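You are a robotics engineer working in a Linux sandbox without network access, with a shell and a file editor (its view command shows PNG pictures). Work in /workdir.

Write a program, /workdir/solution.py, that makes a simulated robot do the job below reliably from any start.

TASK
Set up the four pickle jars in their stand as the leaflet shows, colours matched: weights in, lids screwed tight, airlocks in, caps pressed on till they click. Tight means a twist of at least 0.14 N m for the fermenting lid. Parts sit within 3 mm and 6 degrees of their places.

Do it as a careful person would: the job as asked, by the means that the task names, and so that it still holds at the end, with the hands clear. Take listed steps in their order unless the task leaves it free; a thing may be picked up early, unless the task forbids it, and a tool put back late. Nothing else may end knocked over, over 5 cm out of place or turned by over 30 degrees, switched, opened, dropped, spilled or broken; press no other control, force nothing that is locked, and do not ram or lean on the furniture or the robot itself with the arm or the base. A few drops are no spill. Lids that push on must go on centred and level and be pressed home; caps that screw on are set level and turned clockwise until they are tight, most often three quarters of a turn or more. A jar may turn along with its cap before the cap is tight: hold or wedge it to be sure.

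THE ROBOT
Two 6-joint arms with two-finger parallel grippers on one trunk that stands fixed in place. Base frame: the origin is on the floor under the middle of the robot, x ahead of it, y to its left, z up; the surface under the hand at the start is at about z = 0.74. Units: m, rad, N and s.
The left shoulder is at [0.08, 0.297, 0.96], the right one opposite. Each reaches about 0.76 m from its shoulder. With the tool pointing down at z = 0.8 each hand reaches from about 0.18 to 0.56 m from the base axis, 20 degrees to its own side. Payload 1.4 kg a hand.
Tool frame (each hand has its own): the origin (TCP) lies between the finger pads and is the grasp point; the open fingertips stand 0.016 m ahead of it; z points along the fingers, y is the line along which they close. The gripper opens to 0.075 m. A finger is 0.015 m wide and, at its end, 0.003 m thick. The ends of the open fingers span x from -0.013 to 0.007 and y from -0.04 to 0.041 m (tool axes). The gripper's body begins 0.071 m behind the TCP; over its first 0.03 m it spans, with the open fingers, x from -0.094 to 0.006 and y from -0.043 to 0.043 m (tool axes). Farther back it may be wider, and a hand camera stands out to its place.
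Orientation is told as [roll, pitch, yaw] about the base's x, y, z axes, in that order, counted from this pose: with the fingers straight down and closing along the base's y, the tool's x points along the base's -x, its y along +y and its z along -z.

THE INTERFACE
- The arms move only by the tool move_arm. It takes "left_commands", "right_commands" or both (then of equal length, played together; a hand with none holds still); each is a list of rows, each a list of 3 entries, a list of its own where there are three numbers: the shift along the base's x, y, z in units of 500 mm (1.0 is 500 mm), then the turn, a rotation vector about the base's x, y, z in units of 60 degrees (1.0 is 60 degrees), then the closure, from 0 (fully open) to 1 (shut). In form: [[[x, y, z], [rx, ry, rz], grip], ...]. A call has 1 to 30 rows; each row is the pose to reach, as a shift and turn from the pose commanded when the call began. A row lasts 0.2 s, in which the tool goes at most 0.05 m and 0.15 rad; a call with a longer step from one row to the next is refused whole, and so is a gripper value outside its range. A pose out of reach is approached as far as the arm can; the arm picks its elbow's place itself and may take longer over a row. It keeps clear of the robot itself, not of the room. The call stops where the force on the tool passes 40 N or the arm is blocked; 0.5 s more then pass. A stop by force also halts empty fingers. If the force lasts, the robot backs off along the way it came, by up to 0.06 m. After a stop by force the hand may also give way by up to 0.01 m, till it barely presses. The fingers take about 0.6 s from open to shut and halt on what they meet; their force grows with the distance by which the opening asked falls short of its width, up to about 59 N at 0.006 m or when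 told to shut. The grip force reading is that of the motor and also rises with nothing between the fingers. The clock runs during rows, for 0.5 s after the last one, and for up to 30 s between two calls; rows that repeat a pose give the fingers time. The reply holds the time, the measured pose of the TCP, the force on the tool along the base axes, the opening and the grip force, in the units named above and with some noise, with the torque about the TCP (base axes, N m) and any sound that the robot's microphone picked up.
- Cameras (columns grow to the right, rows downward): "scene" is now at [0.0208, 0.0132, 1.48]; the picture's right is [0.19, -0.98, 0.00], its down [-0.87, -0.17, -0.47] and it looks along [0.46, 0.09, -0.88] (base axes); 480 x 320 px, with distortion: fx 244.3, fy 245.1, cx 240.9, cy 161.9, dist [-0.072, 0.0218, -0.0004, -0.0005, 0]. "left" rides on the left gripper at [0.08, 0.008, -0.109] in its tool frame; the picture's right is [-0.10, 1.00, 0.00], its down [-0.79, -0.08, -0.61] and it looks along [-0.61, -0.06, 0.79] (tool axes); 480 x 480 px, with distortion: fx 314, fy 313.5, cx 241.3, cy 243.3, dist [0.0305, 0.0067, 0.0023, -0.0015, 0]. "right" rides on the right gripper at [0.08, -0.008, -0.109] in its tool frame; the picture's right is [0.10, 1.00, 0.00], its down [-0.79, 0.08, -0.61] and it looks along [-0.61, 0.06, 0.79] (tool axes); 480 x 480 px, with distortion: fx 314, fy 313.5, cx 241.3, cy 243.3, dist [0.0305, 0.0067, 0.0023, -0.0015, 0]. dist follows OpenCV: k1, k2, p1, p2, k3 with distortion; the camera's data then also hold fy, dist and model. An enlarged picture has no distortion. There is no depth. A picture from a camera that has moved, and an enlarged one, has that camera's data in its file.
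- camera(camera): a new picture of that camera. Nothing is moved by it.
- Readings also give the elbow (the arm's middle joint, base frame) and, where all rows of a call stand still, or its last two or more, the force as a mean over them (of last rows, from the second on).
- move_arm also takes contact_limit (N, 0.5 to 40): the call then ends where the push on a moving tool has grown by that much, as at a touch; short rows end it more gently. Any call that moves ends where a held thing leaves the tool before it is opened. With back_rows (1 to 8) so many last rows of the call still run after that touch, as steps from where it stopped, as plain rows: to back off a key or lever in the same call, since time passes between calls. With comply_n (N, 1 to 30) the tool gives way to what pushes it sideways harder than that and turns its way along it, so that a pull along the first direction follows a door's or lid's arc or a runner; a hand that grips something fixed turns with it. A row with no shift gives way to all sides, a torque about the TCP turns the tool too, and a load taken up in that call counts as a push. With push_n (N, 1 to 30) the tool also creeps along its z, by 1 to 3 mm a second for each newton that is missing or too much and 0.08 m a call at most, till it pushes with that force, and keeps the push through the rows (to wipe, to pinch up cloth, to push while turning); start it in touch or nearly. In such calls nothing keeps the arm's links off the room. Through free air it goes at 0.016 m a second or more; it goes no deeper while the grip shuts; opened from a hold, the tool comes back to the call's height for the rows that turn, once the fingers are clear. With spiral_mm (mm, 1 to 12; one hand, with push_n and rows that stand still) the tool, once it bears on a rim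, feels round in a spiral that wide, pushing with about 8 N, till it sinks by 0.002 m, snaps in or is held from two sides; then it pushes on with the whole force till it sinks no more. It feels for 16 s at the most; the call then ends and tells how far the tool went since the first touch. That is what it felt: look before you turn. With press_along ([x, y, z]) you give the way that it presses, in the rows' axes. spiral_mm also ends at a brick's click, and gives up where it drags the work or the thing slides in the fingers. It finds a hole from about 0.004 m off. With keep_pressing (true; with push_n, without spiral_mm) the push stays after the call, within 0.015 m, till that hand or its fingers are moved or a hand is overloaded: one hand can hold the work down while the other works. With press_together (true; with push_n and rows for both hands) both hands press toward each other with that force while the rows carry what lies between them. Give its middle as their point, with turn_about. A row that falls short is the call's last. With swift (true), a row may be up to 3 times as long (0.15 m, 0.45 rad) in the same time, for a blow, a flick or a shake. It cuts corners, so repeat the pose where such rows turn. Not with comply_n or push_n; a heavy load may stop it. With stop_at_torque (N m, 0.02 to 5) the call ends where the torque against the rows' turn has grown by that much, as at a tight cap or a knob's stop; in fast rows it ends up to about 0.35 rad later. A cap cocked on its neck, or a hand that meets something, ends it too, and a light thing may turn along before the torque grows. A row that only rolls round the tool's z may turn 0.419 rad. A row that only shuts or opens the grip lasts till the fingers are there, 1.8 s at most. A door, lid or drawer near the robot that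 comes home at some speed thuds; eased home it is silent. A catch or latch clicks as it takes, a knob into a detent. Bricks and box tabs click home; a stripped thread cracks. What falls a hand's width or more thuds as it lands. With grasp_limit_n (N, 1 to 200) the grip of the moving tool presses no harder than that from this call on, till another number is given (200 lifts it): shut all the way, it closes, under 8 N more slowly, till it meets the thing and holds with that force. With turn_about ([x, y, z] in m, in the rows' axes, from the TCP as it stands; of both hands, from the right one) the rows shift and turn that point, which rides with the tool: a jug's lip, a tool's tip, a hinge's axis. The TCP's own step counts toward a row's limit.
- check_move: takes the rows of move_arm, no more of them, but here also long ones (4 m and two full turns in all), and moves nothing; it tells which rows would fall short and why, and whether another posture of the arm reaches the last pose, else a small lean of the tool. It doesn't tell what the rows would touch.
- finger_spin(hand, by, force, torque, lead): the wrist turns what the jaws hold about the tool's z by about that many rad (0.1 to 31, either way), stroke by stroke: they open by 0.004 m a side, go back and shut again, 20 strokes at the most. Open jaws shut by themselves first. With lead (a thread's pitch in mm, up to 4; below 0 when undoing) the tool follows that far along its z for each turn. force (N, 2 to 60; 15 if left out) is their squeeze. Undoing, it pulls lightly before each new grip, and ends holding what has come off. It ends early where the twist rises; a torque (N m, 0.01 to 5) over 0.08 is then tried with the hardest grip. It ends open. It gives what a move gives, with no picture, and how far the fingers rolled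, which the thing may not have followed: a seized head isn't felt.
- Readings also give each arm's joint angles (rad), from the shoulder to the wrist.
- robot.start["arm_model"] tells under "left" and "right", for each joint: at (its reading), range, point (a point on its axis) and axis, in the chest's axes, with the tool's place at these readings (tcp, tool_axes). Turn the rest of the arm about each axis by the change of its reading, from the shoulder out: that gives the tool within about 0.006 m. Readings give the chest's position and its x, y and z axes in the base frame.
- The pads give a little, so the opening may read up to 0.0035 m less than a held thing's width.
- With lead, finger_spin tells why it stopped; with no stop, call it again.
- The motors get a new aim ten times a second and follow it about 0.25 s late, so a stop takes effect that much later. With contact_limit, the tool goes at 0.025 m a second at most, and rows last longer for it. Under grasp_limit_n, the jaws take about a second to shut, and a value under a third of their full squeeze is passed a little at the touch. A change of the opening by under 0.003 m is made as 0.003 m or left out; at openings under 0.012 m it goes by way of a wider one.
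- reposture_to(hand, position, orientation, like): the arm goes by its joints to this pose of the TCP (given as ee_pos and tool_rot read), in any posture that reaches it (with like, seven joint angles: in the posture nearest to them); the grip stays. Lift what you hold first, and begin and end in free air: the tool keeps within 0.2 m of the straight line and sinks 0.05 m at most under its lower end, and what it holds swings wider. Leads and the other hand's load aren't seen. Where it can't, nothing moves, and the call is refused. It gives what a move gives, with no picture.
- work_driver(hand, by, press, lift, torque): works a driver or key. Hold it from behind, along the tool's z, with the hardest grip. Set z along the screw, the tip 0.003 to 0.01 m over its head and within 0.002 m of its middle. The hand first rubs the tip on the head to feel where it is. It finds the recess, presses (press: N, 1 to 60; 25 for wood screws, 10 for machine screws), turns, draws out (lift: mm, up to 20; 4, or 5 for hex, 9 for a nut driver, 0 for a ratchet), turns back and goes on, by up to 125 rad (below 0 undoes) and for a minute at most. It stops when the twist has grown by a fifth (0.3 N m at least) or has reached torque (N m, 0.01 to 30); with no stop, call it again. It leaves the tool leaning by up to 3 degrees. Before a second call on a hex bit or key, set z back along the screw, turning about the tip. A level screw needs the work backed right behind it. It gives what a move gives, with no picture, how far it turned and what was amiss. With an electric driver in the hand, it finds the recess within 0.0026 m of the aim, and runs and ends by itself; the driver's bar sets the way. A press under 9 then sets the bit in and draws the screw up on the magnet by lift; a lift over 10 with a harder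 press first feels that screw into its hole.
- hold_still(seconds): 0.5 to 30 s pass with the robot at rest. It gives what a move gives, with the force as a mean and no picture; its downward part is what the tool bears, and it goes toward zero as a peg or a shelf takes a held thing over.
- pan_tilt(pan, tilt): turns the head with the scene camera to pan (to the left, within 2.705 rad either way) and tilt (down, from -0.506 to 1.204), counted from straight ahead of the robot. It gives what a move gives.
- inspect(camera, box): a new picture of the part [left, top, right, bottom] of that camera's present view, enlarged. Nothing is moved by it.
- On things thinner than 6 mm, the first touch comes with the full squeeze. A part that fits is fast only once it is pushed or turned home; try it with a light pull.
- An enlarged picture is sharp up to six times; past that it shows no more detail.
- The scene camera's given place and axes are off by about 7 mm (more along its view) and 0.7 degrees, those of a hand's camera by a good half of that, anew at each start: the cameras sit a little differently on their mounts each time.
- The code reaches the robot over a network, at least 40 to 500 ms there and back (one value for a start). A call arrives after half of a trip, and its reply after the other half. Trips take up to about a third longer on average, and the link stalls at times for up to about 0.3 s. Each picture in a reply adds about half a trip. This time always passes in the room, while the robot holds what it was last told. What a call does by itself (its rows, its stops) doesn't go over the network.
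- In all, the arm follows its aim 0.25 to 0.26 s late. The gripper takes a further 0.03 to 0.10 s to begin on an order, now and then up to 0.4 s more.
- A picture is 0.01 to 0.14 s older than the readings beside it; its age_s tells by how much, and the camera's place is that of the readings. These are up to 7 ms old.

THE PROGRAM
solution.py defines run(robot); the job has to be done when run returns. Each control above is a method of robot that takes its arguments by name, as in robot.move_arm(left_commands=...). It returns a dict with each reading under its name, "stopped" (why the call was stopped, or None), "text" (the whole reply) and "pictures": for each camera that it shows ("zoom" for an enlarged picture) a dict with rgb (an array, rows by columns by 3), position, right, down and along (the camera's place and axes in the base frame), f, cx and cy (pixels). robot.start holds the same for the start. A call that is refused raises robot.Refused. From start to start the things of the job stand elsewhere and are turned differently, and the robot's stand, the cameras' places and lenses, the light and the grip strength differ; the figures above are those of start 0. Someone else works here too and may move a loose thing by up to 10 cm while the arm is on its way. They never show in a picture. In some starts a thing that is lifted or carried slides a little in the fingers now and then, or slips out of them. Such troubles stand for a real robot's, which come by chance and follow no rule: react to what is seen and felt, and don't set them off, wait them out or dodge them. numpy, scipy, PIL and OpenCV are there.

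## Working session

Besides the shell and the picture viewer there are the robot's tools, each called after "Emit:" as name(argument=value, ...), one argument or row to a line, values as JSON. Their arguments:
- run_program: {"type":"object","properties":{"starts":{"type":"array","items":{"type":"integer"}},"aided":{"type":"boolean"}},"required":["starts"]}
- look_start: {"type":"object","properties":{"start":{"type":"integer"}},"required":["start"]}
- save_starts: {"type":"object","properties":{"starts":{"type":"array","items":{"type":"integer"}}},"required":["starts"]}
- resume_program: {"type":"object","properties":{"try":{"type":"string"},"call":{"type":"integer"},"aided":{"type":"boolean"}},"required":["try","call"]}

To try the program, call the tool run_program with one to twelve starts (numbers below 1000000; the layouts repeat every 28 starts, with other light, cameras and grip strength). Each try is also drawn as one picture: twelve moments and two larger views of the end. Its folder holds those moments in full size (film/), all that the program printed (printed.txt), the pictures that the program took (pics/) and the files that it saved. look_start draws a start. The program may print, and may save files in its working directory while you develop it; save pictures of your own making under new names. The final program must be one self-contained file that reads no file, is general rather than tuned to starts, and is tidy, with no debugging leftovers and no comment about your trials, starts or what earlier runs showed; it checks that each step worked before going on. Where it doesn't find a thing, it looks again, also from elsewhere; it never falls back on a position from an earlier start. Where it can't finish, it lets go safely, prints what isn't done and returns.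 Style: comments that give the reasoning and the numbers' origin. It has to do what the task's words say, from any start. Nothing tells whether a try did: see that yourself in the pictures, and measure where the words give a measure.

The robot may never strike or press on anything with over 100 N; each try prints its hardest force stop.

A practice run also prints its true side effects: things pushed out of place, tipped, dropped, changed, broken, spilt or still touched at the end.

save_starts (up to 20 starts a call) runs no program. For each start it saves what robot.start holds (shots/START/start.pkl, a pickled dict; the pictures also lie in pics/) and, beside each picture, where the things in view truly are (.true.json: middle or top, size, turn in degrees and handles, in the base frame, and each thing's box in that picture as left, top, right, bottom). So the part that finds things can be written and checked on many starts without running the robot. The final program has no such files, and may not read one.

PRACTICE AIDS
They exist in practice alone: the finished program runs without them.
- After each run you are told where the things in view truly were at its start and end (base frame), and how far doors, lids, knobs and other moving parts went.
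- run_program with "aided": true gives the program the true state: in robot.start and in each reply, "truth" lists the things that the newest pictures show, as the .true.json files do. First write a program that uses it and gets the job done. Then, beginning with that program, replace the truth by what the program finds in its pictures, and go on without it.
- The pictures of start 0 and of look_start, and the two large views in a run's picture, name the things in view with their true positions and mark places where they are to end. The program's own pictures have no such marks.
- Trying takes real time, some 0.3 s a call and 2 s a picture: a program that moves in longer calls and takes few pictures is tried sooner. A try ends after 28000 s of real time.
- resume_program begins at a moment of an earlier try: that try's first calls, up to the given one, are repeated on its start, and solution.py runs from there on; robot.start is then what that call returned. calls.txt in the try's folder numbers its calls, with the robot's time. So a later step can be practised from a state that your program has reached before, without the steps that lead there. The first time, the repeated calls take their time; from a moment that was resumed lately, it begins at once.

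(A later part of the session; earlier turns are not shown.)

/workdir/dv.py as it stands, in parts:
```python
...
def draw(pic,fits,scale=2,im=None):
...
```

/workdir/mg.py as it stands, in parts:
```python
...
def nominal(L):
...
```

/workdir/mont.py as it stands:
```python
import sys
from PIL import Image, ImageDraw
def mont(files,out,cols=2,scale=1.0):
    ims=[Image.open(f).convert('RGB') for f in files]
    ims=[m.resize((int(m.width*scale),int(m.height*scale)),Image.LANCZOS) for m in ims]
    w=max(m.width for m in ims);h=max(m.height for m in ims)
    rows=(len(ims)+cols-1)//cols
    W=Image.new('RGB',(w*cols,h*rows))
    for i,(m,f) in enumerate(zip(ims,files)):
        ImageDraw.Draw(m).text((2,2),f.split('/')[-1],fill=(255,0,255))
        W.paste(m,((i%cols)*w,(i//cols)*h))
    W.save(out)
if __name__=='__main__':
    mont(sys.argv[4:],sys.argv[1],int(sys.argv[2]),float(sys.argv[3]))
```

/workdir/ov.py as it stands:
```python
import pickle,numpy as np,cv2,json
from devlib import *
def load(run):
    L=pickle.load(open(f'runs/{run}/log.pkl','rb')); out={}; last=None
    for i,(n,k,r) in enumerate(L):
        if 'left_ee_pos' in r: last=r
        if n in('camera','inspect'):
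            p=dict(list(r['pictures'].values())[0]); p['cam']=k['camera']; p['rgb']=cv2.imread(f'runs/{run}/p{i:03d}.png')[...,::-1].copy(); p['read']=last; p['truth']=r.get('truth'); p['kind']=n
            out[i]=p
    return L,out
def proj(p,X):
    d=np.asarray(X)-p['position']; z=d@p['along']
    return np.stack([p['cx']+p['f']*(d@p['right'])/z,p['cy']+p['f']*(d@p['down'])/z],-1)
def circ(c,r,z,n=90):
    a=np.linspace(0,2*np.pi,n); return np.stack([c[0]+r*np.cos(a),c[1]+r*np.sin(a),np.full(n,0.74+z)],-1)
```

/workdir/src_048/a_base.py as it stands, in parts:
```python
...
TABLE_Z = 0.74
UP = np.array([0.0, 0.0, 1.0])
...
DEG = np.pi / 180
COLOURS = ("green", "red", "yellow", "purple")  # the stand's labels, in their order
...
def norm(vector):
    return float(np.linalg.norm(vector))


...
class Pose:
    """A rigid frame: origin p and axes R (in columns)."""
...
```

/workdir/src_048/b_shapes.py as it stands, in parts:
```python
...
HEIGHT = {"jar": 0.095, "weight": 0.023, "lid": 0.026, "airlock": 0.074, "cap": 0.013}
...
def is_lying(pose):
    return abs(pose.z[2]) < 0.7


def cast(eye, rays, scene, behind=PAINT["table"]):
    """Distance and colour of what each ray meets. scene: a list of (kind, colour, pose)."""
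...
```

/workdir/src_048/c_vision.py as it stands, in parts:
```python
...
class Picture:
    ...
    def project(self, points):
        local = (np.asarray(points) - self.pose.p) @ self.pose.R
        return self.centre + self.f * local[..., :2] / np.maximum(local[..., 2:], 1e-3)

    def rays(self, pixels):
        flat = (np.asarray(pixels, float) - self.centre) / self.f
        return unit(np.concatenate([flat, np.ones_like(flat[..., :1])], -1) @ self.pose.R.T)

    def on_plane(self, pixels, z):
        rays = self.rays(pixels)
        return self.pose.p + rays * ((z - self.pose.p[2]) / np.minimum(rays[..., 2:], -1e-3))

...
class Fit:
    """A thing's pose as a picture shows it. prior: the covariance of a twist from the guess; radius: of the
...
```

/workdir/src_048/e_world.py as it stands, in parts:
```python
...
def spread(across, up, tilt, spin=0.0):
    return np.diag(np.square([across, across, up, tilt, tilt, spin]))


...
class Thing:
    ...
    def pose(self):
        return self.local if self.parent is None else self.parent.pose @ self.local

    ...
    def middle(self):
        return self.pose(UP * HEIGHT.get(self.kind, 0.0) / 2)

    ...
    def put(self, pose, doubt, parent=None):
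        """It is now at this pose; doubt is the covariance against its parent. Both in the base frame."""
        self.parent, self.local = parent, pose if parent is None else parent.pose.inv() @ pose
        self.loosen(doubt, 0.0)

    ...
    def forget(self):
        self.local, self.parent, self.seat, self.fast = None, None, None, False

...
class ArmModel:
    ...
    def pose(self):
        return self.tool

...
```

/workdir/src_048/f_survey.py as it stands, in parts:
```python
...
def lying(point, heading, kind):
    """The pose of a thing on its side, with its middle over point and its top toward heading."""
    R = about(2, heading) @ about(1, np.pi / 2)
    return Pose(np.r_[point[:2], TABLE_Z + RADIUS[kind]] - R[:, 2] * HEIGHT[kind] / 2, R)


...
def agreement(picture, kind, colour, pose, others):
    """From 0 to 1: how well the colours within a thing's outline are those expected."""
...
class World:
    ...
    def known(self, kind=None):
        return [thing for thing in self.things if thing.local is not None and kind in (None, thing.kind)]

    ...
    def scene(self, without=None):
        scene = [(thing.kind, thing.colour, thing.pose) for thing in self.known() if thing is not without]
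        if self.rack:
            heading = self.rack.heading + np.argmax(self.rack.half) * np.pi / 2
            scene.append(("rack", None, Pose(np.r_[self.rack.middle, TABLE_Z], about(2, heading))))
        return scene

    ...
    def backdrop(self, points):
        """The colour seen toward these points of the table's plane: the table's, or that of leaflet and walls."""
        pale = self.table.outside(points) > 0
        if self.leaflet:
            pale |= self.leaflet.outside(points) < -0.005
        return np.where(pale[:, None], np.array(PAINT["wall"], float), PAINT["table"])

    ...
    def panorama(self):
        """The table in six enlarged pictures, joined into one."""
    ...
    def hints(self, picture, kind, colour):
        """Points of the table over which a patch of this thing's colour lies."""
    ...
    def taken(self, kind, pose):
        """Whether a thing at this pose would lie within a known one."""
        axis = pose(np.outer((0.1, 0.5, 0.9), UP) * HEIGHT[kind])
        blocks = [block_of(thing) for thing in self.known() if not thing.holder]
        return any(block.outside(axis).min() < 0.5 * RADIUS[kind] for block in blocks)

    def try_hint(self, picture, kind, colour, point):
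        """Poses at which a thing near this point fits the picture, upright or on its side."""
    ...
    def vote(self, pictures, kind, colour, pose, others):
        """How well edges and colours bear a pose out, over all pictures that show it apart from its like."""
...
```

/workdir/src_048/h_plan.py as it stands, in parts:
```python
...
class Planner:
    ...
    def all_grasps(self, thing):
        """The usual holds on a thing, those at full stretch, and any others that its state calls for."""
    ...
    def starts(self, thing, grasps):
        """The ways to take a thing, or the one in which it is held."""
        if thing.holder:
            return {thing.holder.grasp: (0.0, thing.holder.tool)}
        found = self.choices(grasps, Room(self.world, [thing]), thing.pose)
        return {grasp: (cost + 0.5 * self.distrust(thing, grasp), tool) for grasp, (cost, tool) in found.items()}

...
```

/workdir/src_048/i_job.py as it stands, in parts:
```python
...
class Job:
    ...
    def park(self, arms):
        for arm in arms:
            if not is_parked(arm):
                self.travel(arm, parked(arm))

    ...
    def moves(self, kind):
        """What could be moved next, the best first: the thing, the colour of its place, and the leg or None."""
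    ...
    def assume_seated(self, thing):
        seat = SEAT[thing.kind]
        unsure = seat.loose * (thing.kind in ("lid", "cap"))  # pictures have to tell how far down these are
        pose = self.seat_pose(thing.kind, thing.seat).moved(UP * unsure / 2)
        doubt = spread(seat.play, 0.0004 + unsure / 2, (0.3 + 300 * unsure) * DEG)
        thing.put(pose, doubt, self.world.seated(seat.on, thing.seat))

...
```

```bash
cd /workdir && cat dv.py; cat > /tmp/a.py <<'E'
from mg import *
for hd in range(0,360,30):
    R,j=nominal(14); W=j.world
    for c in COLOURS:
        t=next(t for t in W.things if t.kind=='jar' and t.colour==c)
        if c!='green': t.seat=c; j.assume_seated(t)
        else: g=t; t.put(lying(np.array([0.427,-0.408,0]),hd*DEG,'jar'),np.zeros((6,6)))
    for t in W.known('cap'):
        if norm(t.middle-g.middle)<0.09: print('cap near',t.pose.p); t.forget()
    G=j.planner.all_grasps(g); S=j.planner.starts(g,G)
    m=next((m for m in j.moves('jar') if m[2]),None)
    print(hd,len(S),m and (str(m[0]),m[2].grasp.arm.hand,round(m[2].grasp.tilt/DEG),m[2].pose.p.round(2),is_lying(m[2].pose),m[2].final),flush=True)
E
timeout 550 python3 - < /tmp/a.py
```

```text
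import pickle,sys,json,time
import numpy as np
np.set_printoptions(precision=4,suppress=True,linewidth=200)
import glob
def trace(*a):
    if VERBOSE: print(*a)
VERBOSE=False
for f in sorted(glob.glob('/workdir/'+__import__('os').environ.get('SRC','src')+'/*.py')): exec(compile(open(f).read(),f,'exec'))
import ov
JC={'cabbage':'green','radish':'red','carrot':'yellow','beetroot':'purple'}
def kind_of(t):
    n=t['name']
    if 'stand' in n: return 'stand',None
    if 'jar' in n: return 'jar',JC[n.split()[1]]
    if 'weight' in n: return 'weight',None
    if 'cap' in n: return 'cap',None
    if 'lid' in n: return 'lid',None
    return 'airlock',None
def truth_scene(T):
    out=[]
    for t in T:
        k,c=kind_of(t)
        if t['tilt']: continue
        if k=='stand':
            R=rot(UP*t['yaw']*DEG); out.append((k,c,Pose(np.r_[t['centre'][:2],0.74]+R@[0,0.007,0],R)))
        else: out.append((k,c,Pose(np.r_[t['centre'][:2],0.74])))
    return out
def draw(pic,fits,scale=2,im=None):
    if im is None: im=cv2.resize(pic.rgb,None,fx=scale,fy=scale,interpolation=cv2.INTER_CUBIC)
    for f in fits:
        if not f.count: continue
        px=pic.project(f.pose(f.edges.points))
        for p,w,o in zip(px,f.weight,f.offset):
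            c=(0,255,0) if w>0.15 and abs(o)<1.2 else ((255,0,255) if w>0.15 else (255,0,0))
            cv2.circle(im,tuple(np.round(((p+0.5)*scale-0.5)*16).astype(int)),16,c,-1,cv2.LINE_AA,4)
    return im
cap near [ 0.4719 -0.4349  0.74  ]
0 12 ('cap', 'right', 40, array([ 0.34, -0.19,  0.74]), np.False_, False)
cap near [ 0.4719 -0.4349  0.74  ]
30 21 ('cap', 'right', 40, array([ 0.34, -0.19,  0.74]), np.False_, False)
cap near [ 0.4719 -0.4349  0.74  ]
60 33 ('cap', 'right', 40, array([ 0.34, -0.19,  0.74]), np.False_, False)
cap near [ 0.4719 -0.4349  0.74  ]
90 28 ('cap', 'right', 40, array([ 0.34, -0.19,  0.74]), np.False_, False)
cap near [ 0.4719 -0.4349  0.74  ]
120 13 ('cap', 'right', 40, array([ 0.34, -0.19,  0.74]), np.False_, False)
cap near [ 0.4719 -0.4349  0.74  ]
150 12 ('cap', 'right', 40, array([ 0.34, -0.19,  0.74]), np.False_, False)
cap near [ 0.4719 -0.4349  0.74  ]
180 12 ('cap', 'right', 40, array([ 0.34, -0.19,  0.74]), np.False_, False)
cap near [ 0.4719 -0.4349  0.74  ]
210 15 ('cap', 'right', 40, array([ 0.34, -0.19,  0.74]), np.False_, False)
cap near [ 0.4719 -0.4349  0.74  ]
240 36 ('cap', 'right', 40, array([ 0.34, -0.19,  0.74]), np.False_, False)
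cap near [ 0.4719 -0.4349  0.74  ]
270 30 ('cap', 'right', 40, array([ 0.34, -0.19,  0.74]), np.False_, False)
cap near [ 0.4719 -0.4349  0.74  ]
300 19 ('cap', 'right', 40, array([ 0.34, -0.19,  0.74]), np.False_, False)
cap near [ 0.4719 -0.4349  0.74  ]
330 12 ('cap', 'right', 40, array([ 0.34, -0.19,  0.74]), np.False_, False)
```

```bash
cd /workdir && cat > /tmp/b.py <<'E'
from mg import *
import dv
def load(n,run='048_start350'):
    d=json.load(open(f'runs/{run}/pics/{n}_zoom.json')); d['rgb']=cv2.imread(f'runs/{run}/pics/{n}_zoom.png')[...,::-1].copy(); return d
R,j=nominal(14); W=j.world
j.park(W.arms.values())
def pano(first):
    it=iter(range(first,first+6)); W.enlarge=lambda *a:load(next(it)); return W.panorama()
E
cat /tmp/b.py - > /tmp/a.py <<'E'
for first in (153,1262):
    P=pano(first)
    for t in W.things:
        if t.kind=='jar' and t.colour=='green' and t.local is not None: t.forget()
    for t in W.known('cap'):
        if norm(t.middle[:2]-[0.47,-0.43])<0.05: print('cap',t.pose.p); cap=t
    for withcap in (1,0):
        st=cap.local
        if not withcap: cap.local=None
        for p in W.hints(P,'jar','green')[:6]:
            print('hint',p,W.taken('jar',Pose(p)))
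            if norm(p[:2]-[0.43,-0.41])<0.1:
                for pose in W.try_hint(P,'jar','green',p):
                    print('   ',pose(UP*HEIGHT['jar']/2),np.round(pose.z,2),W.vote([P],'jar','green',pose,W.scene()))
        cap.local=st
    cv2.imwrite(f'/tmp/p{first}.png',P.rgb[200:560,1050:1500,::-1])
E
timeout 550 python3 - < /tmp/a.py; python3 mont.py /tmp/m.png 2 1.5 /tmp/p153.png /tmp/p1262.png runs/048_start350/pics/{1255,1257}_zoom.png
```

```text
cap [ 0.4719 -0.4349  0.74  ]
hint [ 0.3695 -0.4037  0.81  ] False
    [ 0.4005 -0.4121  0.768 ] [-0.77 -0.64  0.  ] 0.3745114538458267
    [ 0.4098 -0.4043  0.768 ] [0.76 0.64 0.  ] 0.42173732639291595
hint [ 0.4001 -0.3764  0.81  ] False
    [ 0.4098 -0.4043  0.768 ] [0.76 0.65 0.  ] 0.42217062368241726
    [ 0.4006 -0.4122  0.768 ] [-0.77 -0.63  0.  ] 0.37496763177951936
    [ 0.4097 -0.4043  0.768 ] [0.76 0.64 0.  ] 0.42065666781771394
    [ 0.4006 -0.4122  0.768 ] [-0.77 -0.63  0.  ] 0.3748256663935249
hint [0.4451 0.1012 0.81  ] False
hint [0.3066 0.1622 0.81  ] False
hint [0.5008 0.0389 0.81  ] True
hint [0.4467 0.0558 0.81  ] False
hint [ 0.3695 -0.4037  0.81  ] False
    [ 0.4005 -0.4119  0.768 ] [-0.77 -0.64  0.  ] 0.36239335828163133
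    [ 0.4097 -0.4041  0.768 ] [0.76 0.65 0.  ] 0.39685169509974894
    [ 0.4002 -0.423   0.768 ] [-0.95 -0.31  0.  ] 0.2968767464115917
hint [ 0.4001 -0.3764  0.81  ] False
    [ 0.4095 -0.4042  0.768 ] [0.77 0.64 0.  ] 0.40857089552000103
    [ 0.4004 -0.412   0.768 ] [-0.77 -0.64  0.  ] 0.36565302869475025
    [ 0.4095 -0.4042  0.768 ] [0.76 0.64 0.  ] 0.40789694419695705
    [ 0.4004 -0.412   0.768 ] [-0.77 -0.64  0.  ] 0.365478953998907
hint [0.4451 0.1012 0.81  ] False
hint [0.3066 0.1622 0.81  ] False
hint [0.5008 0.0389 0.81  ] True
hint [0.4467 0.0558 0.81  ] False
cap [ 0.4719 -0.4349  0.74  ]
hint [ 0.371  -0.4109  0.81  ] False
    [ 0.4023 -0.4156  0.768 ] [-0.63 -0.78  0.  ] 0.3870792459372257
    [ 0.4097 -0.4066  0.768 ] [0.63 0.78 0.  ] 0.4455461454407215
hint [ 0.397  -0.3783  0.81  ] False
    [ 0.4097 -0.4066  0.768 ] [0.63 0.78 0.  ] 0.4454211703351961
    [ 0.4022 -0.4155  0.768 ] [-0.63 -0.78  0.  ] 0.38597031917567187
    [ 0.4099 -0.4068  0.768 ] [0.63 0.78 0.  ] 0.44624049563465734
    [ 0.4023 -0.4156  0.768 ] [-0.63 -0.78  0.  ] 0.38626771840455437
hint [ 0.9431 -0.171   0.81  ] False
hint [ 0.9567 -0.0493  0.81  ] False
hint [0.7116 0.0264 0.81  ] False
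hint [0.717  0.1272 0.81  ] False
hint [ 0.371  -0.4109  0.81  ] False
    [ 0.4031 -0.4161  0.768 ] [-0.62 -0.78  0.  ] 0.40008564238990046
    [ 0.4104 -0.4071  0.768 ] [0.62 0.78 0.  ] 0.46776067225477785
    [ 0.3956 -0.4282  0.768 ] [-0.55 -0.84  0.  ] 0.3167988017694143
hint [ 0.397  -0.3783  0.81  ] False
    [ 0.4103 -0.407   0.768 ] [0.62 0.78 0.  ] 0.4671360183024033
    [ 0.4031 -0.416   0.768 ] [-0.62 -0.78  0.  ] 0.40235040443524966
    [ 0.4105 -0.4071  0.768 ] [0.62 0.78 0.  ] 0.46805409975725193
    [ 0.4031 -0.416   0.768 ] [-0.62 -0.78  0.  ] 0.40244061265293574
hint [ 0.9431 -0.171   0.81  ] False
hint [ 0.9567 -0.0493  0.81  ] False
hint [0.7116 0.0264 0.81  ] False
hint [0.717  0.1272 0.81  ] False
```

View /tmp/m.png

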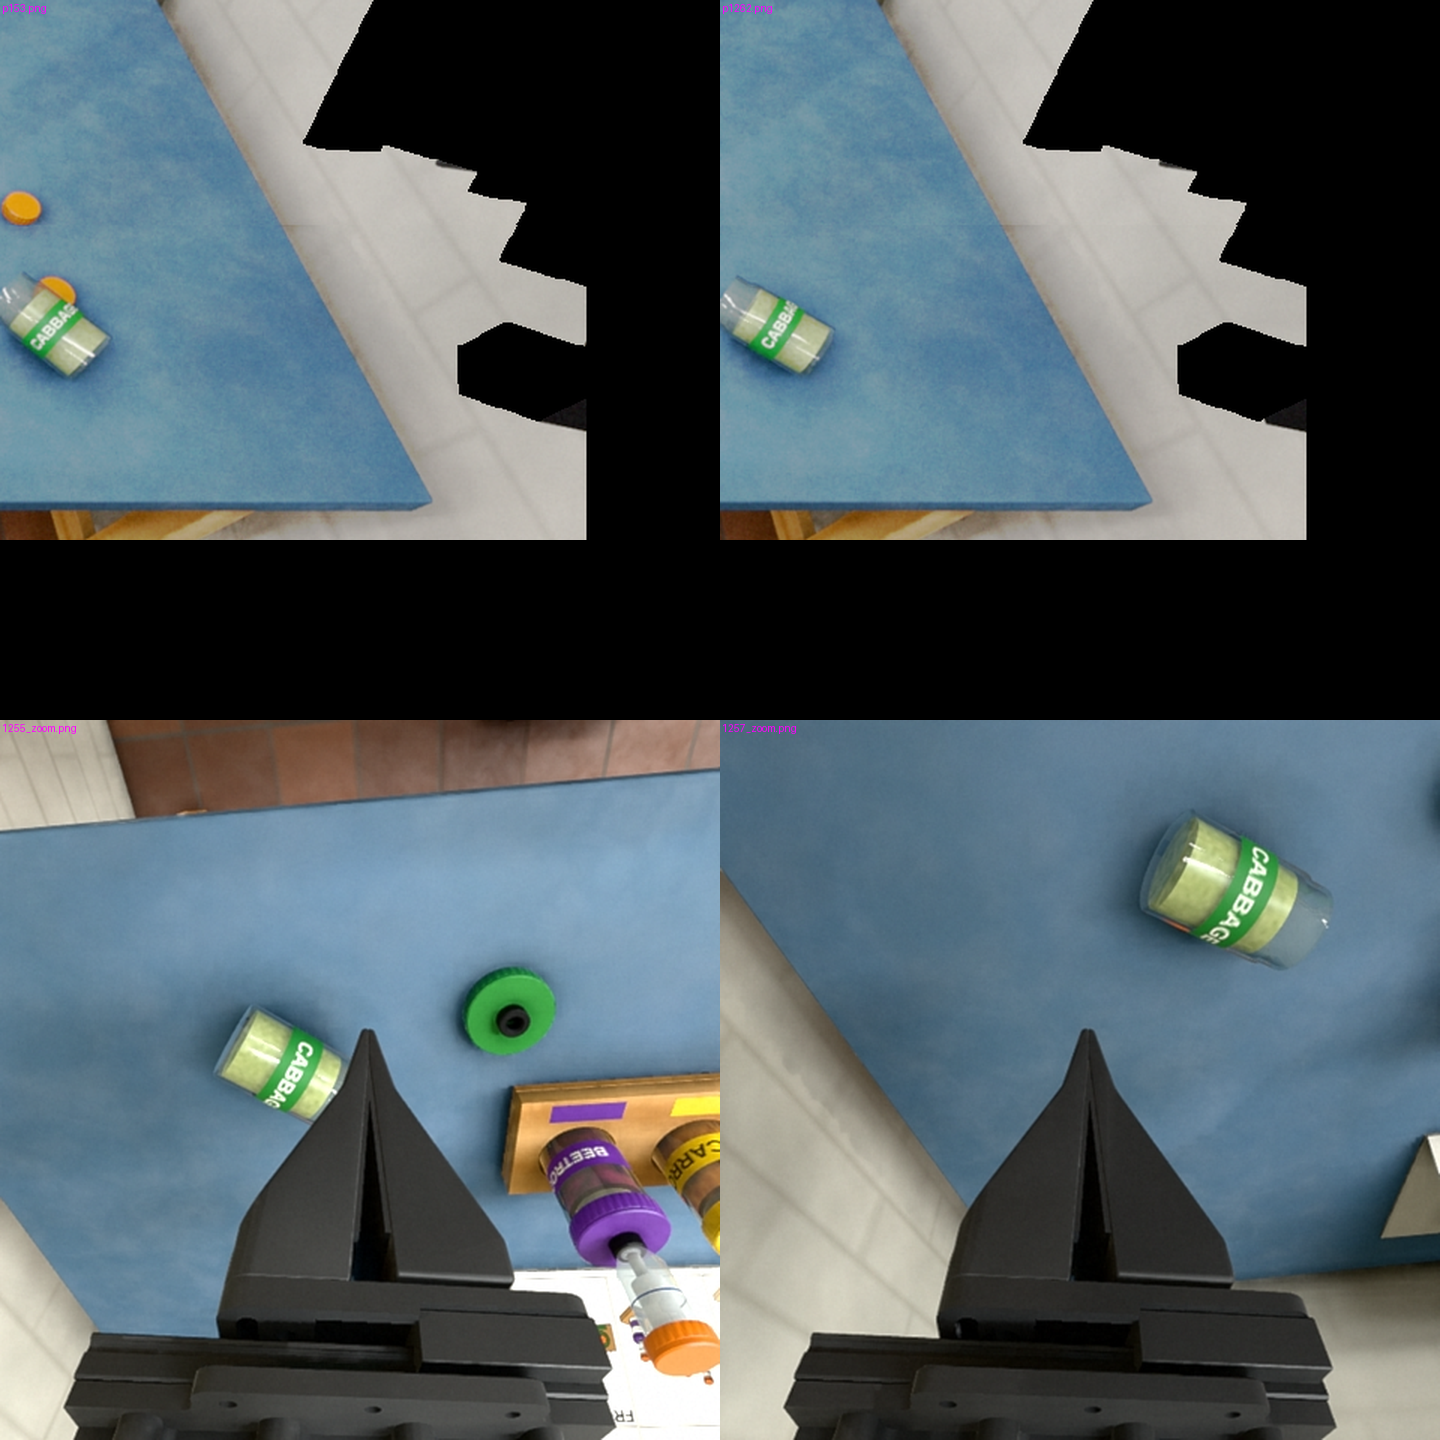

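```bash
cd /workdir && cat src/b_shapes.py
```

```text
# ------------------------------------------------------------------------------------------------
# What the things look like. Sizes are measured in enlarged pictures; a thing's frame has its
# origin in the middle of its foot and z along its axis.
# ------------------------------------------------------------------------------------------------

# Colours (RGB) of lit tops, sampled from pictures. The pickles: cabbage, radish, carrot, beetroot.
PAINT = {"green": (48, 158, 72), "red": (215, 40, 40), "yellow": (245, 215, 70), "purple": (120, 50, 190),
         "orange": (245, 140, 55), "wood": (230, 175, 110), "clay": (228, 208, 178), "rack": (158, 112, 56),
         "black": (38, 38, 42), "white": (235, 238, 240), "ring": (45, 85, 150),
         "table": (100, 140, 185), "wall": (225, 228, 230)}
PICKLE = {"green": (190, 212, 150), "red": (225, 170, 178), "yellow": (228, 155, 85), "purple": (130, 58, 105)}
SHADE = 0.68  # walls look about this much darker than tops

HEIGHT = {"jar": 0.095, "weight": 0.023, "lid": 0.026, "airlock": 0.074, "cap": 0.013}
RADIUS = {"jar": 0.028, "weight": 0.0215, "lid": 0.030, "airlock": 0.015, "cap": 0.018}

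# The stand and the empty rack are boxes. The stand has a round pocket behind each coloured label.
STAND_LOW, STAND_HIGH = np.array([-0.185, -0.056, 0.003]), np.array([0.185, 0.042, 0.0261])
RACK_LOW, RACK_HIGH = np.array([-0.115, -0.022, 0.0]), np.array([0.115, 0.022, 0.018])
POCKET_X = dict(zip(COLOURS, (-0.135, -0.045, 0.045, 0.135)))
POCKET_R = 0.0291
LABEL_Y, LABEL_HALF = -0.0435, (0.027, 0.008)


@functools.lru_cache(None)
def solids(kind, colour):
    """A round thing as cone frusta: (lower radius, upper radius, lower z, upper z, wall colour,
    end colour or None for a sleeve, how much it hides)."""
    def bevelled(r, z0, z1, paint):
        paint = np.array(paint, float)
        return [(r, r, z0, z1 - 0.0008, SHADE * paint, paint, 1), (r, r - 0.0008, z1 - 0.0008, z1, paint, paint, 1)]

    if kind == "jar":  # the glass hardly shows; the pickles and the band do
        pickle = np.array(PICKLE[colour], float)
        return [(0.0245, 0.0249, 0.0015, 0.0697, 0.5 * pickle + (15, 35, 40), pickle, 1),
                (0.0281, 0.0281, 0.0298, 0.0536, 0.8 * np.array(PAINT[colour]), None, 1)]
    if kind == "weight":
        clay = np.array(PAINT["clay"], float)
        return [(0.0216, 0.0216, 0.001, 0.0085, SHADE * clay, clay, 1)] + bevelled(0.007, 0.0085, 0.023, clay)
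    if kind == "lid":
        return bevelled(0.030, 0.0, 0.016, PAINT[colour]) + bevelled(0.0102, 0.016, 0.026, PAINT["black"])
    if kind == "cap":
        return bevelled(0.018, 0.0003, 0.0129, PAINT["orange"])
    white = np.array(PAINT["white"], float)  # an airlock: stem, inner bell, blue ring, clear shell
    return [(0.0044, 0.0044, 0.0004, 0.0116, 0.65 * white, 0.65 * white, 1),
            (0.0095, 0.0095, 0.032, 0.060, 0.85 * white, white, 1),
            (0.015, 0.015, 0.0444, 0.0457, np.array(PAINT["ring"], float), None, 1),
            (0.009, 0.0149, 0.0116, 0.0234, 0.9 * white, None, 0.35),
            (0.0149, 0.0148, 0.0234, 0.0736, 0.9 * white, white, 0.35)]


def outline(kind, colour, eye, spacing):
    """Points and tangents (own frame) along all that may show as an edge from eye."""
    points, tangents = [], []

    def line(a, b):
        a, b = np.array(a, float), np.array(b, float)
        n = max(1, round(norm(b - a) / spacing))
        points.append(a + (np.arange(n)[:, None] + 0.5) / n * (b - a))
        tangents.append(np.tile(unit(b - a), (n, 1)))

    def ring(x, r, z):
        n = max(8, round(2 * np.pi * r / spacing))
        c, s = np.cos(np.arange(n) * 2 * np.pi / n), np.sin(np.arange(n) * 2 * np.pi / n)
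        points.append(np.c_[x + r * c, r * s, np.full(n, z)])
        tangents.append(np.c_[-s, c, np.zeros(n)])

    def rectangle(x0, y0, x1, y1, z):
        corners = [(x0, y0, z), (x1, y0, z), (x1, y1, z), (x0, y1, z)]
        for i in range(4):
            line(corners[i - 1], corners[i])

    if kind == "stand":
        top = STAND_HIGH[2]
        rectangle(*STAND_LOW[:2], *STAND_HIGH[:2], top)
        for x in POCKET_X.values():
            rectangle(x - LABEL_HALF[0], LABEL_Y - LABEL_HALF[1], x + LABEL_HALF[0], LABEL_Y + LABEL_HALF[1], top)
            ring(x, POCKET_R, top)
    else:
        for r0, r1, z0, z1, *_ in solids(kind, colour):
            ring(0, r0, z0)
            ring(0, r1, z1)
            # A wall's silhouette lies where the plane through the eye touches it.
            reach = (r0 + (r1 - r0) * (eye[2] - z0) / (z1 - z0)) / (norm(eye[:2]) + 1e-9)
            if abs(reach) < 1 and z1 - z0 > 0.003:
                for a in np.arctan2(eye[1], eye[0]) + np.array([-1, 1]) * np.arccos(reach):
                    line((r0 * np.cos(a), r0 * np.sin(a), z0), (r1 * np.cos(a), r1 * np.sin(a), z1))
    return np.vstack(points), np.vstack(tangents)


def hit_frustum(o, d, r0, r1, z0, z1, closed):
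    """Distances at which the rays o + t d first meet a frustum, and whether at an end."""
    k = (r1 - r0) / (z1 - z0)
    rho = r0 + k * (o[2] - z0)
    a = d[:, 0] ** 2 + d[:, 1] ** 2 - (k * d[:, 2]) ** 2
    b = o[0] * d[:, 0] + o[1] * d[:, 1] - k * d[:, 2] * rho
    square = b * b - a * (o[0] ** 2 + o[1] ** 2 - rho ** 2)
    t = (-b - np.sqrt(np.abs(square))) / (a + 1e-15)
    z = o[2] + t * d[:, 2]
    t = np.where((square > 0) & (t > 0) & (z >= z0) & (z <= z1), t, np.inf)
    at_end = np.zeros(len(d), bool)
    if closed and not z0 < o[2] < z1:
        r, z = (r1, z1) if o[2] > z1 else (r0, z0)
        te = (z - o[2]) / (d[:, 2] + 1e-15)
        at_end = (te > 0) & ((o[0] + te * d[:, 0]) ** 2 + (o[1] + te * d[:, 1]) ** 2 < r * r)
        t = np.where(at_end, te, t)
    return t, at_end


def hit_box(o, d, low, high):
    t0, t1 = (low - o) / (d + 1e-15), (high - o) / (d + 1e-15)
    enter, leave = np.minimum(t0, t1).max(1), np.maximum(t0, t1).min(1)
    return np.where((enter < leave) & (enter > 0), enter, np.inf)


def stand_colours(points):
    colours = np.tile(np.array(PAINT["wood"], float), (len(points), 1))
    on_top = points[:, 2] > STAND_HIGH[2] - 1e-6
    for colour, x in POCKET_X.items():
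        label = (np.abs(points[:, 0] - x) < LABEL_HALF[0]) & (np.abs(points[:, 1] - LABEL_Y) < LABEL_HALF[1])
        colours[label & on_top] = PAINT[colour]
        colours[np.hypot(points[:, 0] - x, points[:, 1]) < POCKET_R] *= 0.8
    colours[~on_top] *= SHADE
    return colours


def is_lying(pose):
    return abs(pose.z[2]) < 0.7


def cast(eye, rays, scene, behind=PAINT["table"]):
    """Distance and colour of what each ray meets. scene: a list of (kind, colour, pose)."""
    depth = np.full(len(rays), np.inf)
    seen = np.zeros((len(rays), 3)) + behind
    veils = []
    for kind, colour, pose in scene:
        o, d = (eye - pose.p) @ pose.R, rays @ pose.R
        if kind == "stand":
            t = hit_box(o, d, STAND_LOW, STAND_HIGH)
            near = t < depth
            depth[near], seen[near] = t[near], stand_colours(o + t[near, None] * d[near])
            continue
        if kind == "rack":
            t = hit_box(o, d, RACK_LOW, RACK_HIGH)
            near = t < depth
            on_top = o[2] + t[near, None] * d[near, 2:] > RACK_HIGH[2] - 1e-6
            depth[near], seen[near] = t[near], np.where(on_top, 1, SHADE) * PAINT["rack"]
            continue
        middle = UP * HEIGHT[kind] / 2 - o
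        if (middle @ middle - (d @ middle) ** 2).min() > RADIUS[kind] ** 2 + HEIGHT[kind] ** 2 / 4:
            continue
        for r0, r1, z0, z1, wall, end, hides in solids(kind, colour):
            t, at_end = hit_frustum(o, d, r0, r1, z0, z1, end is not None)
            paint = np.where(at_end[:, None], wall if end is None else end, wall)
            if hides < 1:  # on its side, the shell is lit from above and looks milky
                veils.append((t, paint, 0.9 if is_lying(pose) else hides))
            else:
                near = t < depth
                depth[near], seen[near] = t[near], paint[near]
    for t, paint, hides in veils:
        near = t < depth - 2e-4
        seen[near] += hides * (paint[near] - seen[near])
    return depth, seen
```

```bash
cd /workdir && cat /tmp/b.py - > /tmp/a.py <<'E'
P=pano(1262)
for t in W.things:
    if t.kind=='jar' and t.colour=='green' and t.local is not None: t.forget()
for t in W.known('cap'):
    if norm(t.middle[:2]-[0.47,-0.43])<0.05: t.forget()
pose=lying(np.array([0.4104,-0.4071,0]),np.arctan2(0.78,0.62),'jar')
f=Fit(P,'jar','green',pose,W.scene(),spread(0.002,0.001,0.5*DEG),0.005*P.f/norm(pose.p-P.pose.p))
print(f.score,f.count,agreement(P,'jar','green',f.pose,W.scene()))
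c=P.project(pose(UP*0.047)).astype(int)
ys,xs=np.mgrid[c[1]-60:c[1]+60,c[0]-60:c[0]+60]; px=np.c_[xs.ravel(),ys.ravel()].astype(float)
e=cast(P.pose.p,P.rays(px),[('jar','green',f.pose)],P.backdrop(P.on_plane(px,TABLE_Z)))[1].reshape(120,120,3)
a=P.rgb[c[1]-60:c[1]+60,c[0]-60:c[0]+60]
d=draw(P,[f],1)[c[1]-60:c[1]+60,c[0]-60:c[0]+60]
cv2.imwrite('/tmp/m.png',cv2.resize(np.hstack([a,np.clip(e,0,255).astype(np.uint8),d]),None,fx=4,fy=4,interpolation=cv2.INTER_NEAREST)[...,::-1])
for z in (0.015,0.042,0.062,0.085):
    q=P.project(f.pose([-0.028,0,z])).astype(int)-c+60; print(z,a[q[1]-2:q[1]+3,q[0]-2:q[0]+3].mean((0,1)),e[q[1],q[0]])
E
timeout 550 python3 - < /tmp/a.py
```

```text
0.6887252918946051 165 0.4750439225014764Traceback (most recent call last):
  File "<stdin>", line 21, in <module>
  File "/workdir/dv.py", line 32, in draw
    px=pic.project(f.pose(f.edges.points))
                          ^^^^^^^
AttributeError: 'Fit' object has no attribute 'edges'
```

View /tmp/m.png

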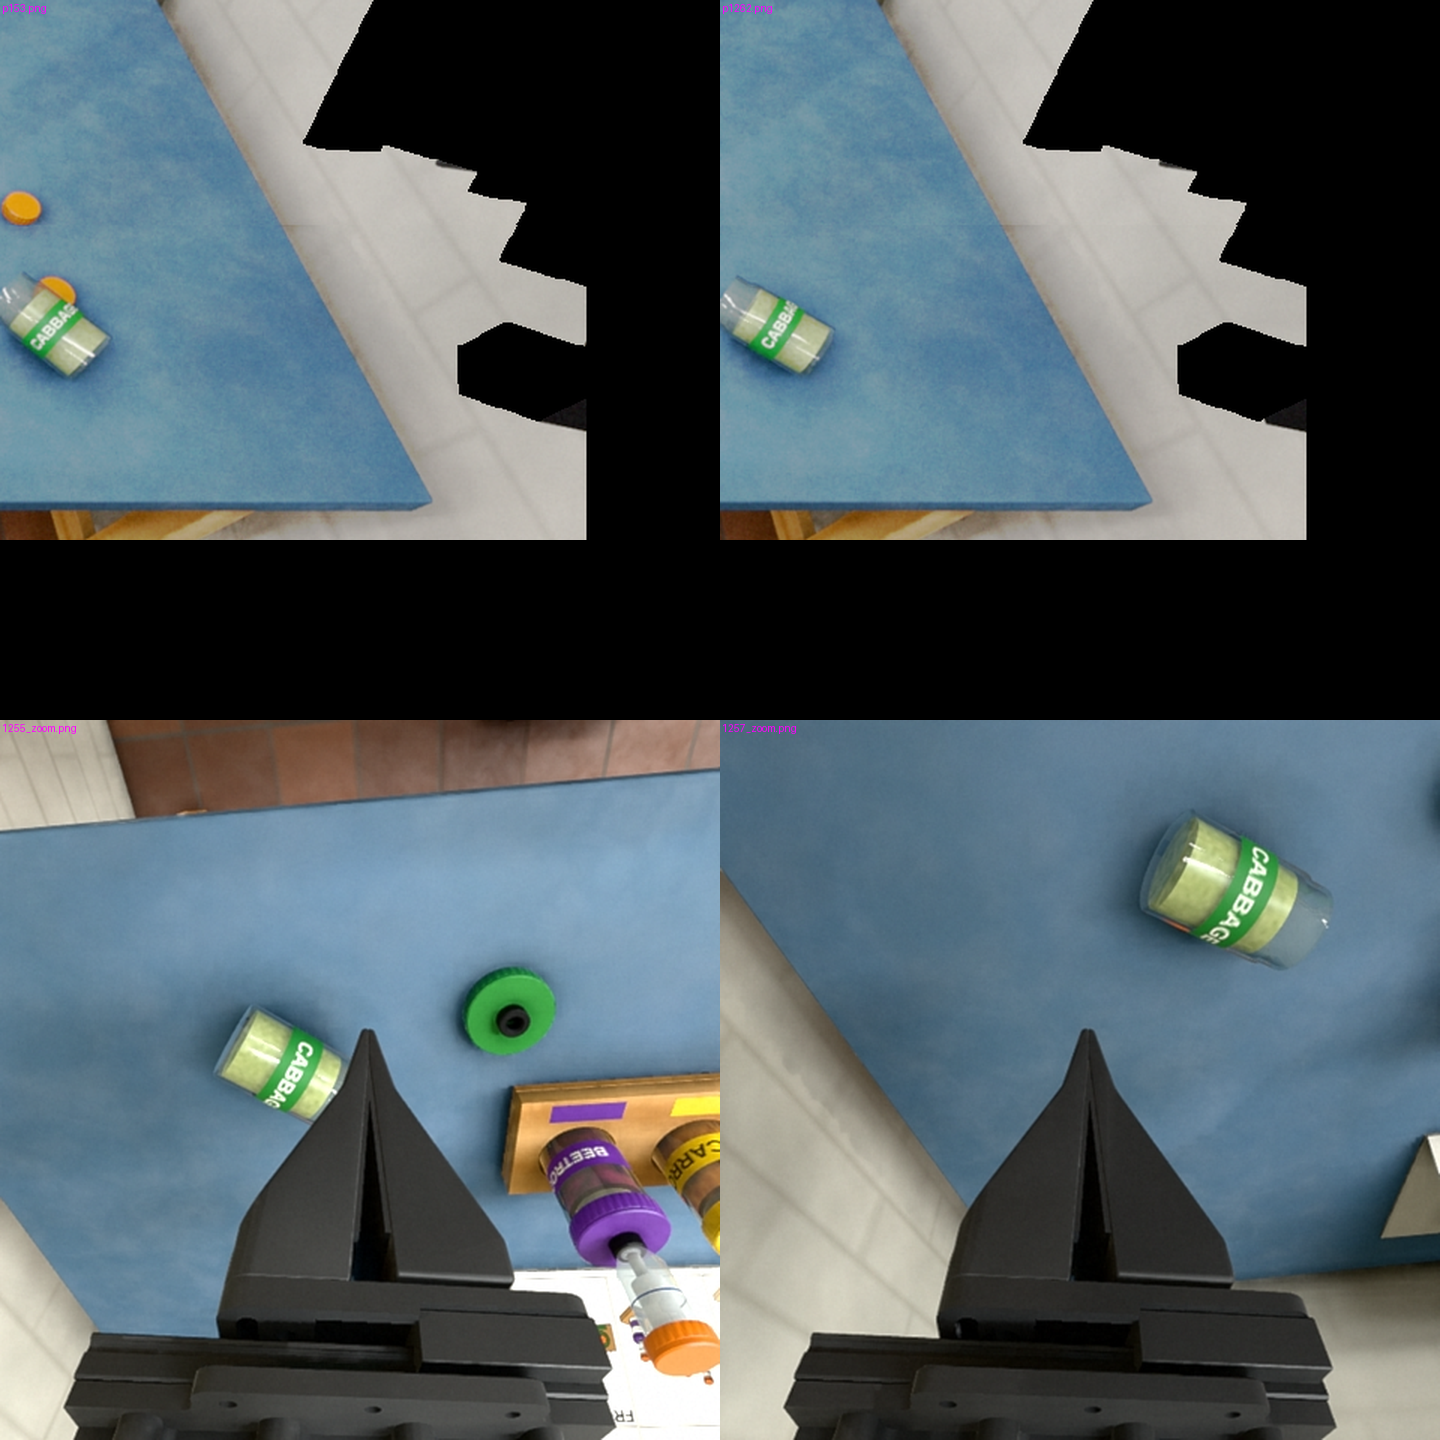

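```bash
cd /workdir && for f in runs/*/trace.txt; do grep -H " cand jar .* True" $f | awk '{if ($5>0.36) print}' | tr -s ' ' | sort -k5,5nr | head -2; done | cut -c1-140 | tail -50; sed -n 1,200p src/c_vision.py | grep -n "class Edges" -A95
```

```text
runs/020_start21/trace.txt:46 cand jar yellow 0.39 0.48 [ 0.4184 -0.594 0.768 ] True 0
runs/020_start21/trace.txt:46 cand jar yellow 0.37 0.48 [ 0.3711 -0.5154 0.768 ] True 0
runs/021_start119/trace.txt:10 cand jar yellow 0.43 0.48 [ 0.2534 -0.3312 0.768 ] True 0
runs/021_start119/trace.txt:10 cand jar yellow 0.41 0.48 [ 0.2952 -0.3962 0.768 ] True 0
runs/021_start134/trace.txt:10 cand jar yellow 0.42 0.48 [ 0.3756 -0.2661 0.768 ] True 0
runs/021_start134/trace.txt:10 cand jar yellow 0.41 0.48 [ 0.4351 -0.3199 0.768 ] True 0
runs/026_start119/trace.txt:10 cand jar yellow 0.43 0.48 [ 0.2536 -0.3315 0.768 ] True 0
runs/026_start119/trace.txt:10 cand jar yellow 0.41 0.48 [ 0.2956 -0.396 0.768 ] True 0
runs/028_start156/trace.txt:10 cand jar yellow 0.38 0.48 [ 0.2878 -0.3071 0.768 ] True 0
runs/028_start156/trace.txt:10 cand jar yellow 0.37 0.48 [ 0.2926 -0.3038 0.768 ] True 0
runs/030_start172/trace.txt:10 cand jar red 0.37 0.48 [0.5843 0.4334 0.768 ] True 0
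runs/030_start175/trace.txt:10 cand jar yellow 0.41 0.48 [ 0.2539 -0.3394 0.768 ] True 0
runs/030_start175/trace.txt:10 cand jar yellow 0.41 0.48 [ 0.2548 -0.3381 0.768 ] True 0
runs/030_start191/trace.txt:10 cand jar yellow 0.4 0.48 [ 0.4046 -0.5802 0.768 ] True 0
runs/030_start192/trace.txt:10 cand jar yellow 0.37 0.48 [ 0.3434 -0.2391 0.768 ] True 0
runs/031_start172/trace.txt:10 cand jar red 0.37 0.48 [0.5846 0.4336 0.768 ] True 0
runs/031_start228/trace.txt:10 cand jar red 0.37 0.48 [0.5769 0.4227 0.768 ] True 0
runs/032_start172/trace.txt:10 cand jar red 0.37 0.48 [0.5844 0.4336 0.768 ] True 0
runs/032_start228/trace.txt:10 cand jar red 0.38 0.48 [0.5786 0.4251 0.768 ] True 0
runs/034_start67/trace.txt:10 cand jar yellow 0.38 0.48 [ 0.3711 -0.2836 0.768 ] True 0
runs/034_start67/trace.txt:10 cand jar yellow 0.38 0.48 [ 0.374 -0.28 0.768] True 0
runs/036_start228/trace.txt:10 cand jar red 0.38 0.48 [0.5786 0.4251 0.768 ] True 0
runs/036_start312/trace.txt:10 cand jar red 0.39 0.48 [0.5676 0.4098 0.768 ] True 0
runs/042_start228/trace.txt:10 cand jar red 0.37 0.48 [0.5769 0.4227 0.768 ] True 0
runs/042_start312/trace.txt:10 cand jar red 0.39 0.48 [0.5659 0.4031 0.768 ] True 0
runs/042_start32/trace.txt:10 cand jar red 0.4 0.48 [0.569 0.441 0.768] True 0
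runs/043_start116/trace.txt:10 cand jar red 0.4 0.48 [0.5637 0.4045 0.768 ] True 0
runs/043_start4/trace.txt:10 cand jar red 0.39 0.48 [0.5731 0.421 0.768 ] True 0
runs/043_start60/trace.txt:10 cand jar red 0.37 0.48 [0.5576 0.4234 0.768 ] True 0
runs/044_start312/trace.txt:10 cand jar red 0.39 0.48 [0.5659 0.4032 0.768 ] True 0
runs/044_start4/trace.txt:10 cand jar red 0.39 0.48 [0.5732 0.4211 0.768 ] True 0
runs/044_start60/trace.txt:10 cand jar red 0.37 0.48 [0.5576 0.4234 0.768 ] True 0
runs/047_start336/trace.txt:179 cand jar purple 0.51 0.48 [0.654 0.6038 0.768 ] True 1
runs/047_start336/trace.txt:179 cand jar purple 0.49 0.48 [0.652 0.602 0.768] True 0
runs/047_start343/trace.txt:10 cand jar yellow 0.37 0.48 [ 0.2474 -0.3289 0.768 ] True 0
runs/047_start343/trace.txt:10 cand jar yellow 0.37 0.48 [ 0.2484 -0.3295 0.768 ] True 0
58:class Edges:
59-    """The edges of one thing that a picture should show, each with its expected change of colour."""
60-
61-    def __init__(self, picture, kind, colour, pose, others, count=70):
62-        self.picture = picture
63-        eye = picture.pose.p
64-        distance = norm(pose.p - eye)
65-        spacing = 0.005 if kind == "stand" else 2 * np.pi * RADIUS[kind] / count
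66-        spacing = max(spacing, 2.0 * distance / picture.f)
67-        points, tangents = outline(kind, colour, pose.inv()(eye), spacing)
68-        world = pose(points)
69-        pixels = picture.project(world)
70-        along = picture.project(world + 1e-3 * tangents @ pose.R.T) - pixels
71-        normals = unit(along)[:, ::-1] * [1, -1]
72-        # Rays just either side of each point tell whether it is an edge, and of which colours.
73-        scene = [(kind, colour, pose)] + others
74-        step = normals * 1e-4 * picture.f / distance
75-        sides = np.vstack([pixels + step, pixels - step])
76-        behind = np.tile(picture.backdrop(picture.on_plane(pixels, TABLE_Z)), (2, 1))
77-        depth, seen = cast(eye, picture.rays(sides), scene, behind)
78-        n = len(points)
79-        change = (seen[:n] - seen[n:]) @ OPPONENT.T
80-        size = np.linalg.norm(change, axis=1)
81-        free = np.maximum(depth[:n], depth[n:]) > np.linalg.norm(world - eye, axis=1) - 0.0015
82-        edge = free & (size > 12) & ((world - eye) @ picture.pose.z > 0.03)
83-        keep = edge & picture.shows(pixels)
84-        self.in_view = keep.sum() / max(edge.sum(), 1)
85-        self.points, self.normals, self.pixels = points[keep], normals[keep], pixels[keep]
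86-        self.change, self.size = unit(change[keep]), size[keep]
87-
88-    def __len__(self):
89-        return len(self.points)
90-
91-    def strength(self, difference):
92-        """How well differences of colour (edges by places by 3) agree with the expected ones."""
93-        part = np.einsum("ijk,ik->ij", difference, self.change)
94-        cosine = part / (np.linalg.norm(difference, axis=2) + 1e-6)
95-        return np.maximum(part, 0) * np.clip((cosine - 0.3) / 0.5, 0, 1)
96-
97-    def search(self, radius):
98-        """The shift (pixels, within radius) at which the picture suits these edges best; its score."""
99-        stride = int(np.clip(round(radius / 10), 1, 3))
100-        steps = np.arange(-int(radius / stride), int(radius / stride) + 1) * stride
101-        shifts = np.stack(np.meshgrid(steps, steps), -1).reshape(-1, 2)
102-        shifts = shifts[np.hypot(*shifts.T) <= radius]
103-        at = self.pixels[:, None] + shifts
104-        across = self.normals[:, None] * (0.8 + stride)
105-        blur = 0.4 + 0.5 * stride
106-        strength = self.strength(self.picture.sample(at + across, blur) - self.picture.sample(at - across, blur))
107-        weight = np.sqrt(self.size)
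108-        score = weight @ np.minimum(strength / (0.4 * self.size[:, None]), 1) / weight.sum()
109-        best = np.argmax(score)
110-        return shifts[best].astype(float), float(score[best])
111-
112-    def measure(self, pose, span):
113-        """For each edge: its offset along its normal (pixels), a weight, and the change of that
114-        offset with a twist of the thing."""
115-        picture = self.picture
116-        world = pose(self.points)
117-        pixels = picture.project(world)
118-        offsets = np.arange(-span - 1.5, span + 1.6, 0.5)
119-        at = pixels[:, None] + offsets[:, None] * self.normals[:, None]
120-        profile = picture.sample(at, 0.8)
121-        strength = self.strength(profile[:, 4:] - profile[:, :-4])
122-        offsets = offsets[2:-2]
123-        middle = strength[:, 1:-1]
124-        peaks = np.where((middle >= strength[:, :-2]) & (middle > strength[:, 2:]), middle, 0)
125-        best = np.argmax(peaks * np.exp(-0.5 * (offsets[1:-1] / span) ** 2), 1)
126-        row = np.arange(len(self))
127-        a, b, c = (strength[row, best + i] for i in range(3))
128-        offset = offsets[best + 1] + 0.25 * (a - c) / np.minimum(a - 2 * b + c, -1e-6)
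129-        peak = peaks[row, best]
130-        weight = np.clip((peak - 0.04 * self.size - 1.5) / 15, 0, 1) * picture.shows(pixels)
131-        local = (world - picture.pose.p) @ picture.pose.R
132-        slope = np.c_[self.normals, -(self.normals * local[:, :2]).sum(1) / local[:, 2]]
133-        slope = slope * (picture.f / local[:, 2:]) @ picture.pose.R.T
134-        return np.where(weight > 0, offset, 0), weight, np.c_[slope, np.cross(world - pose.p, slope)]
135-
136-
137-class Fit:
138-    """A thing's pose as a picture shows it. prior: the covariance of a twist from the guess; radius: of the
139-    search (pixels). score tells from 0 to 1 how well its edges show, and count how many points it has on them."""
140-
141-    def __init__(self, picture, kind, colour, guess, others, prior, radius):
142-        self.pose, self.score, self.count = guess, 0.0, 0
143-        self.information, self.pull = np.zeros((6, 6)), np.zeros(6)
144-        edges = Edges(picture, kind, colour, guess, others)
145-        self.in_view = edges.in_view
146-        if len(edges) < 12:
147-            return
148-        firmness = np.linalg.inv(prior + 1e-12 * np.eye(6))
149-        shift, self.score = edges.search(radius)
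150-        slopes = edges.measure(guess, 1)[2]
151-        self.step(guess, firmness, edges.normals @ shift, np.full(len(edges), 0.2), slopes)
152-        coarse = max(3.0, 0.002 * picture.f / norm(guess.p - picture.pose.p))
153-        for i, span in enumerate((1.5 * coarse, coarse, coarse, 2.5, 2.0, 2.0)):  # ever nearer edges count
```

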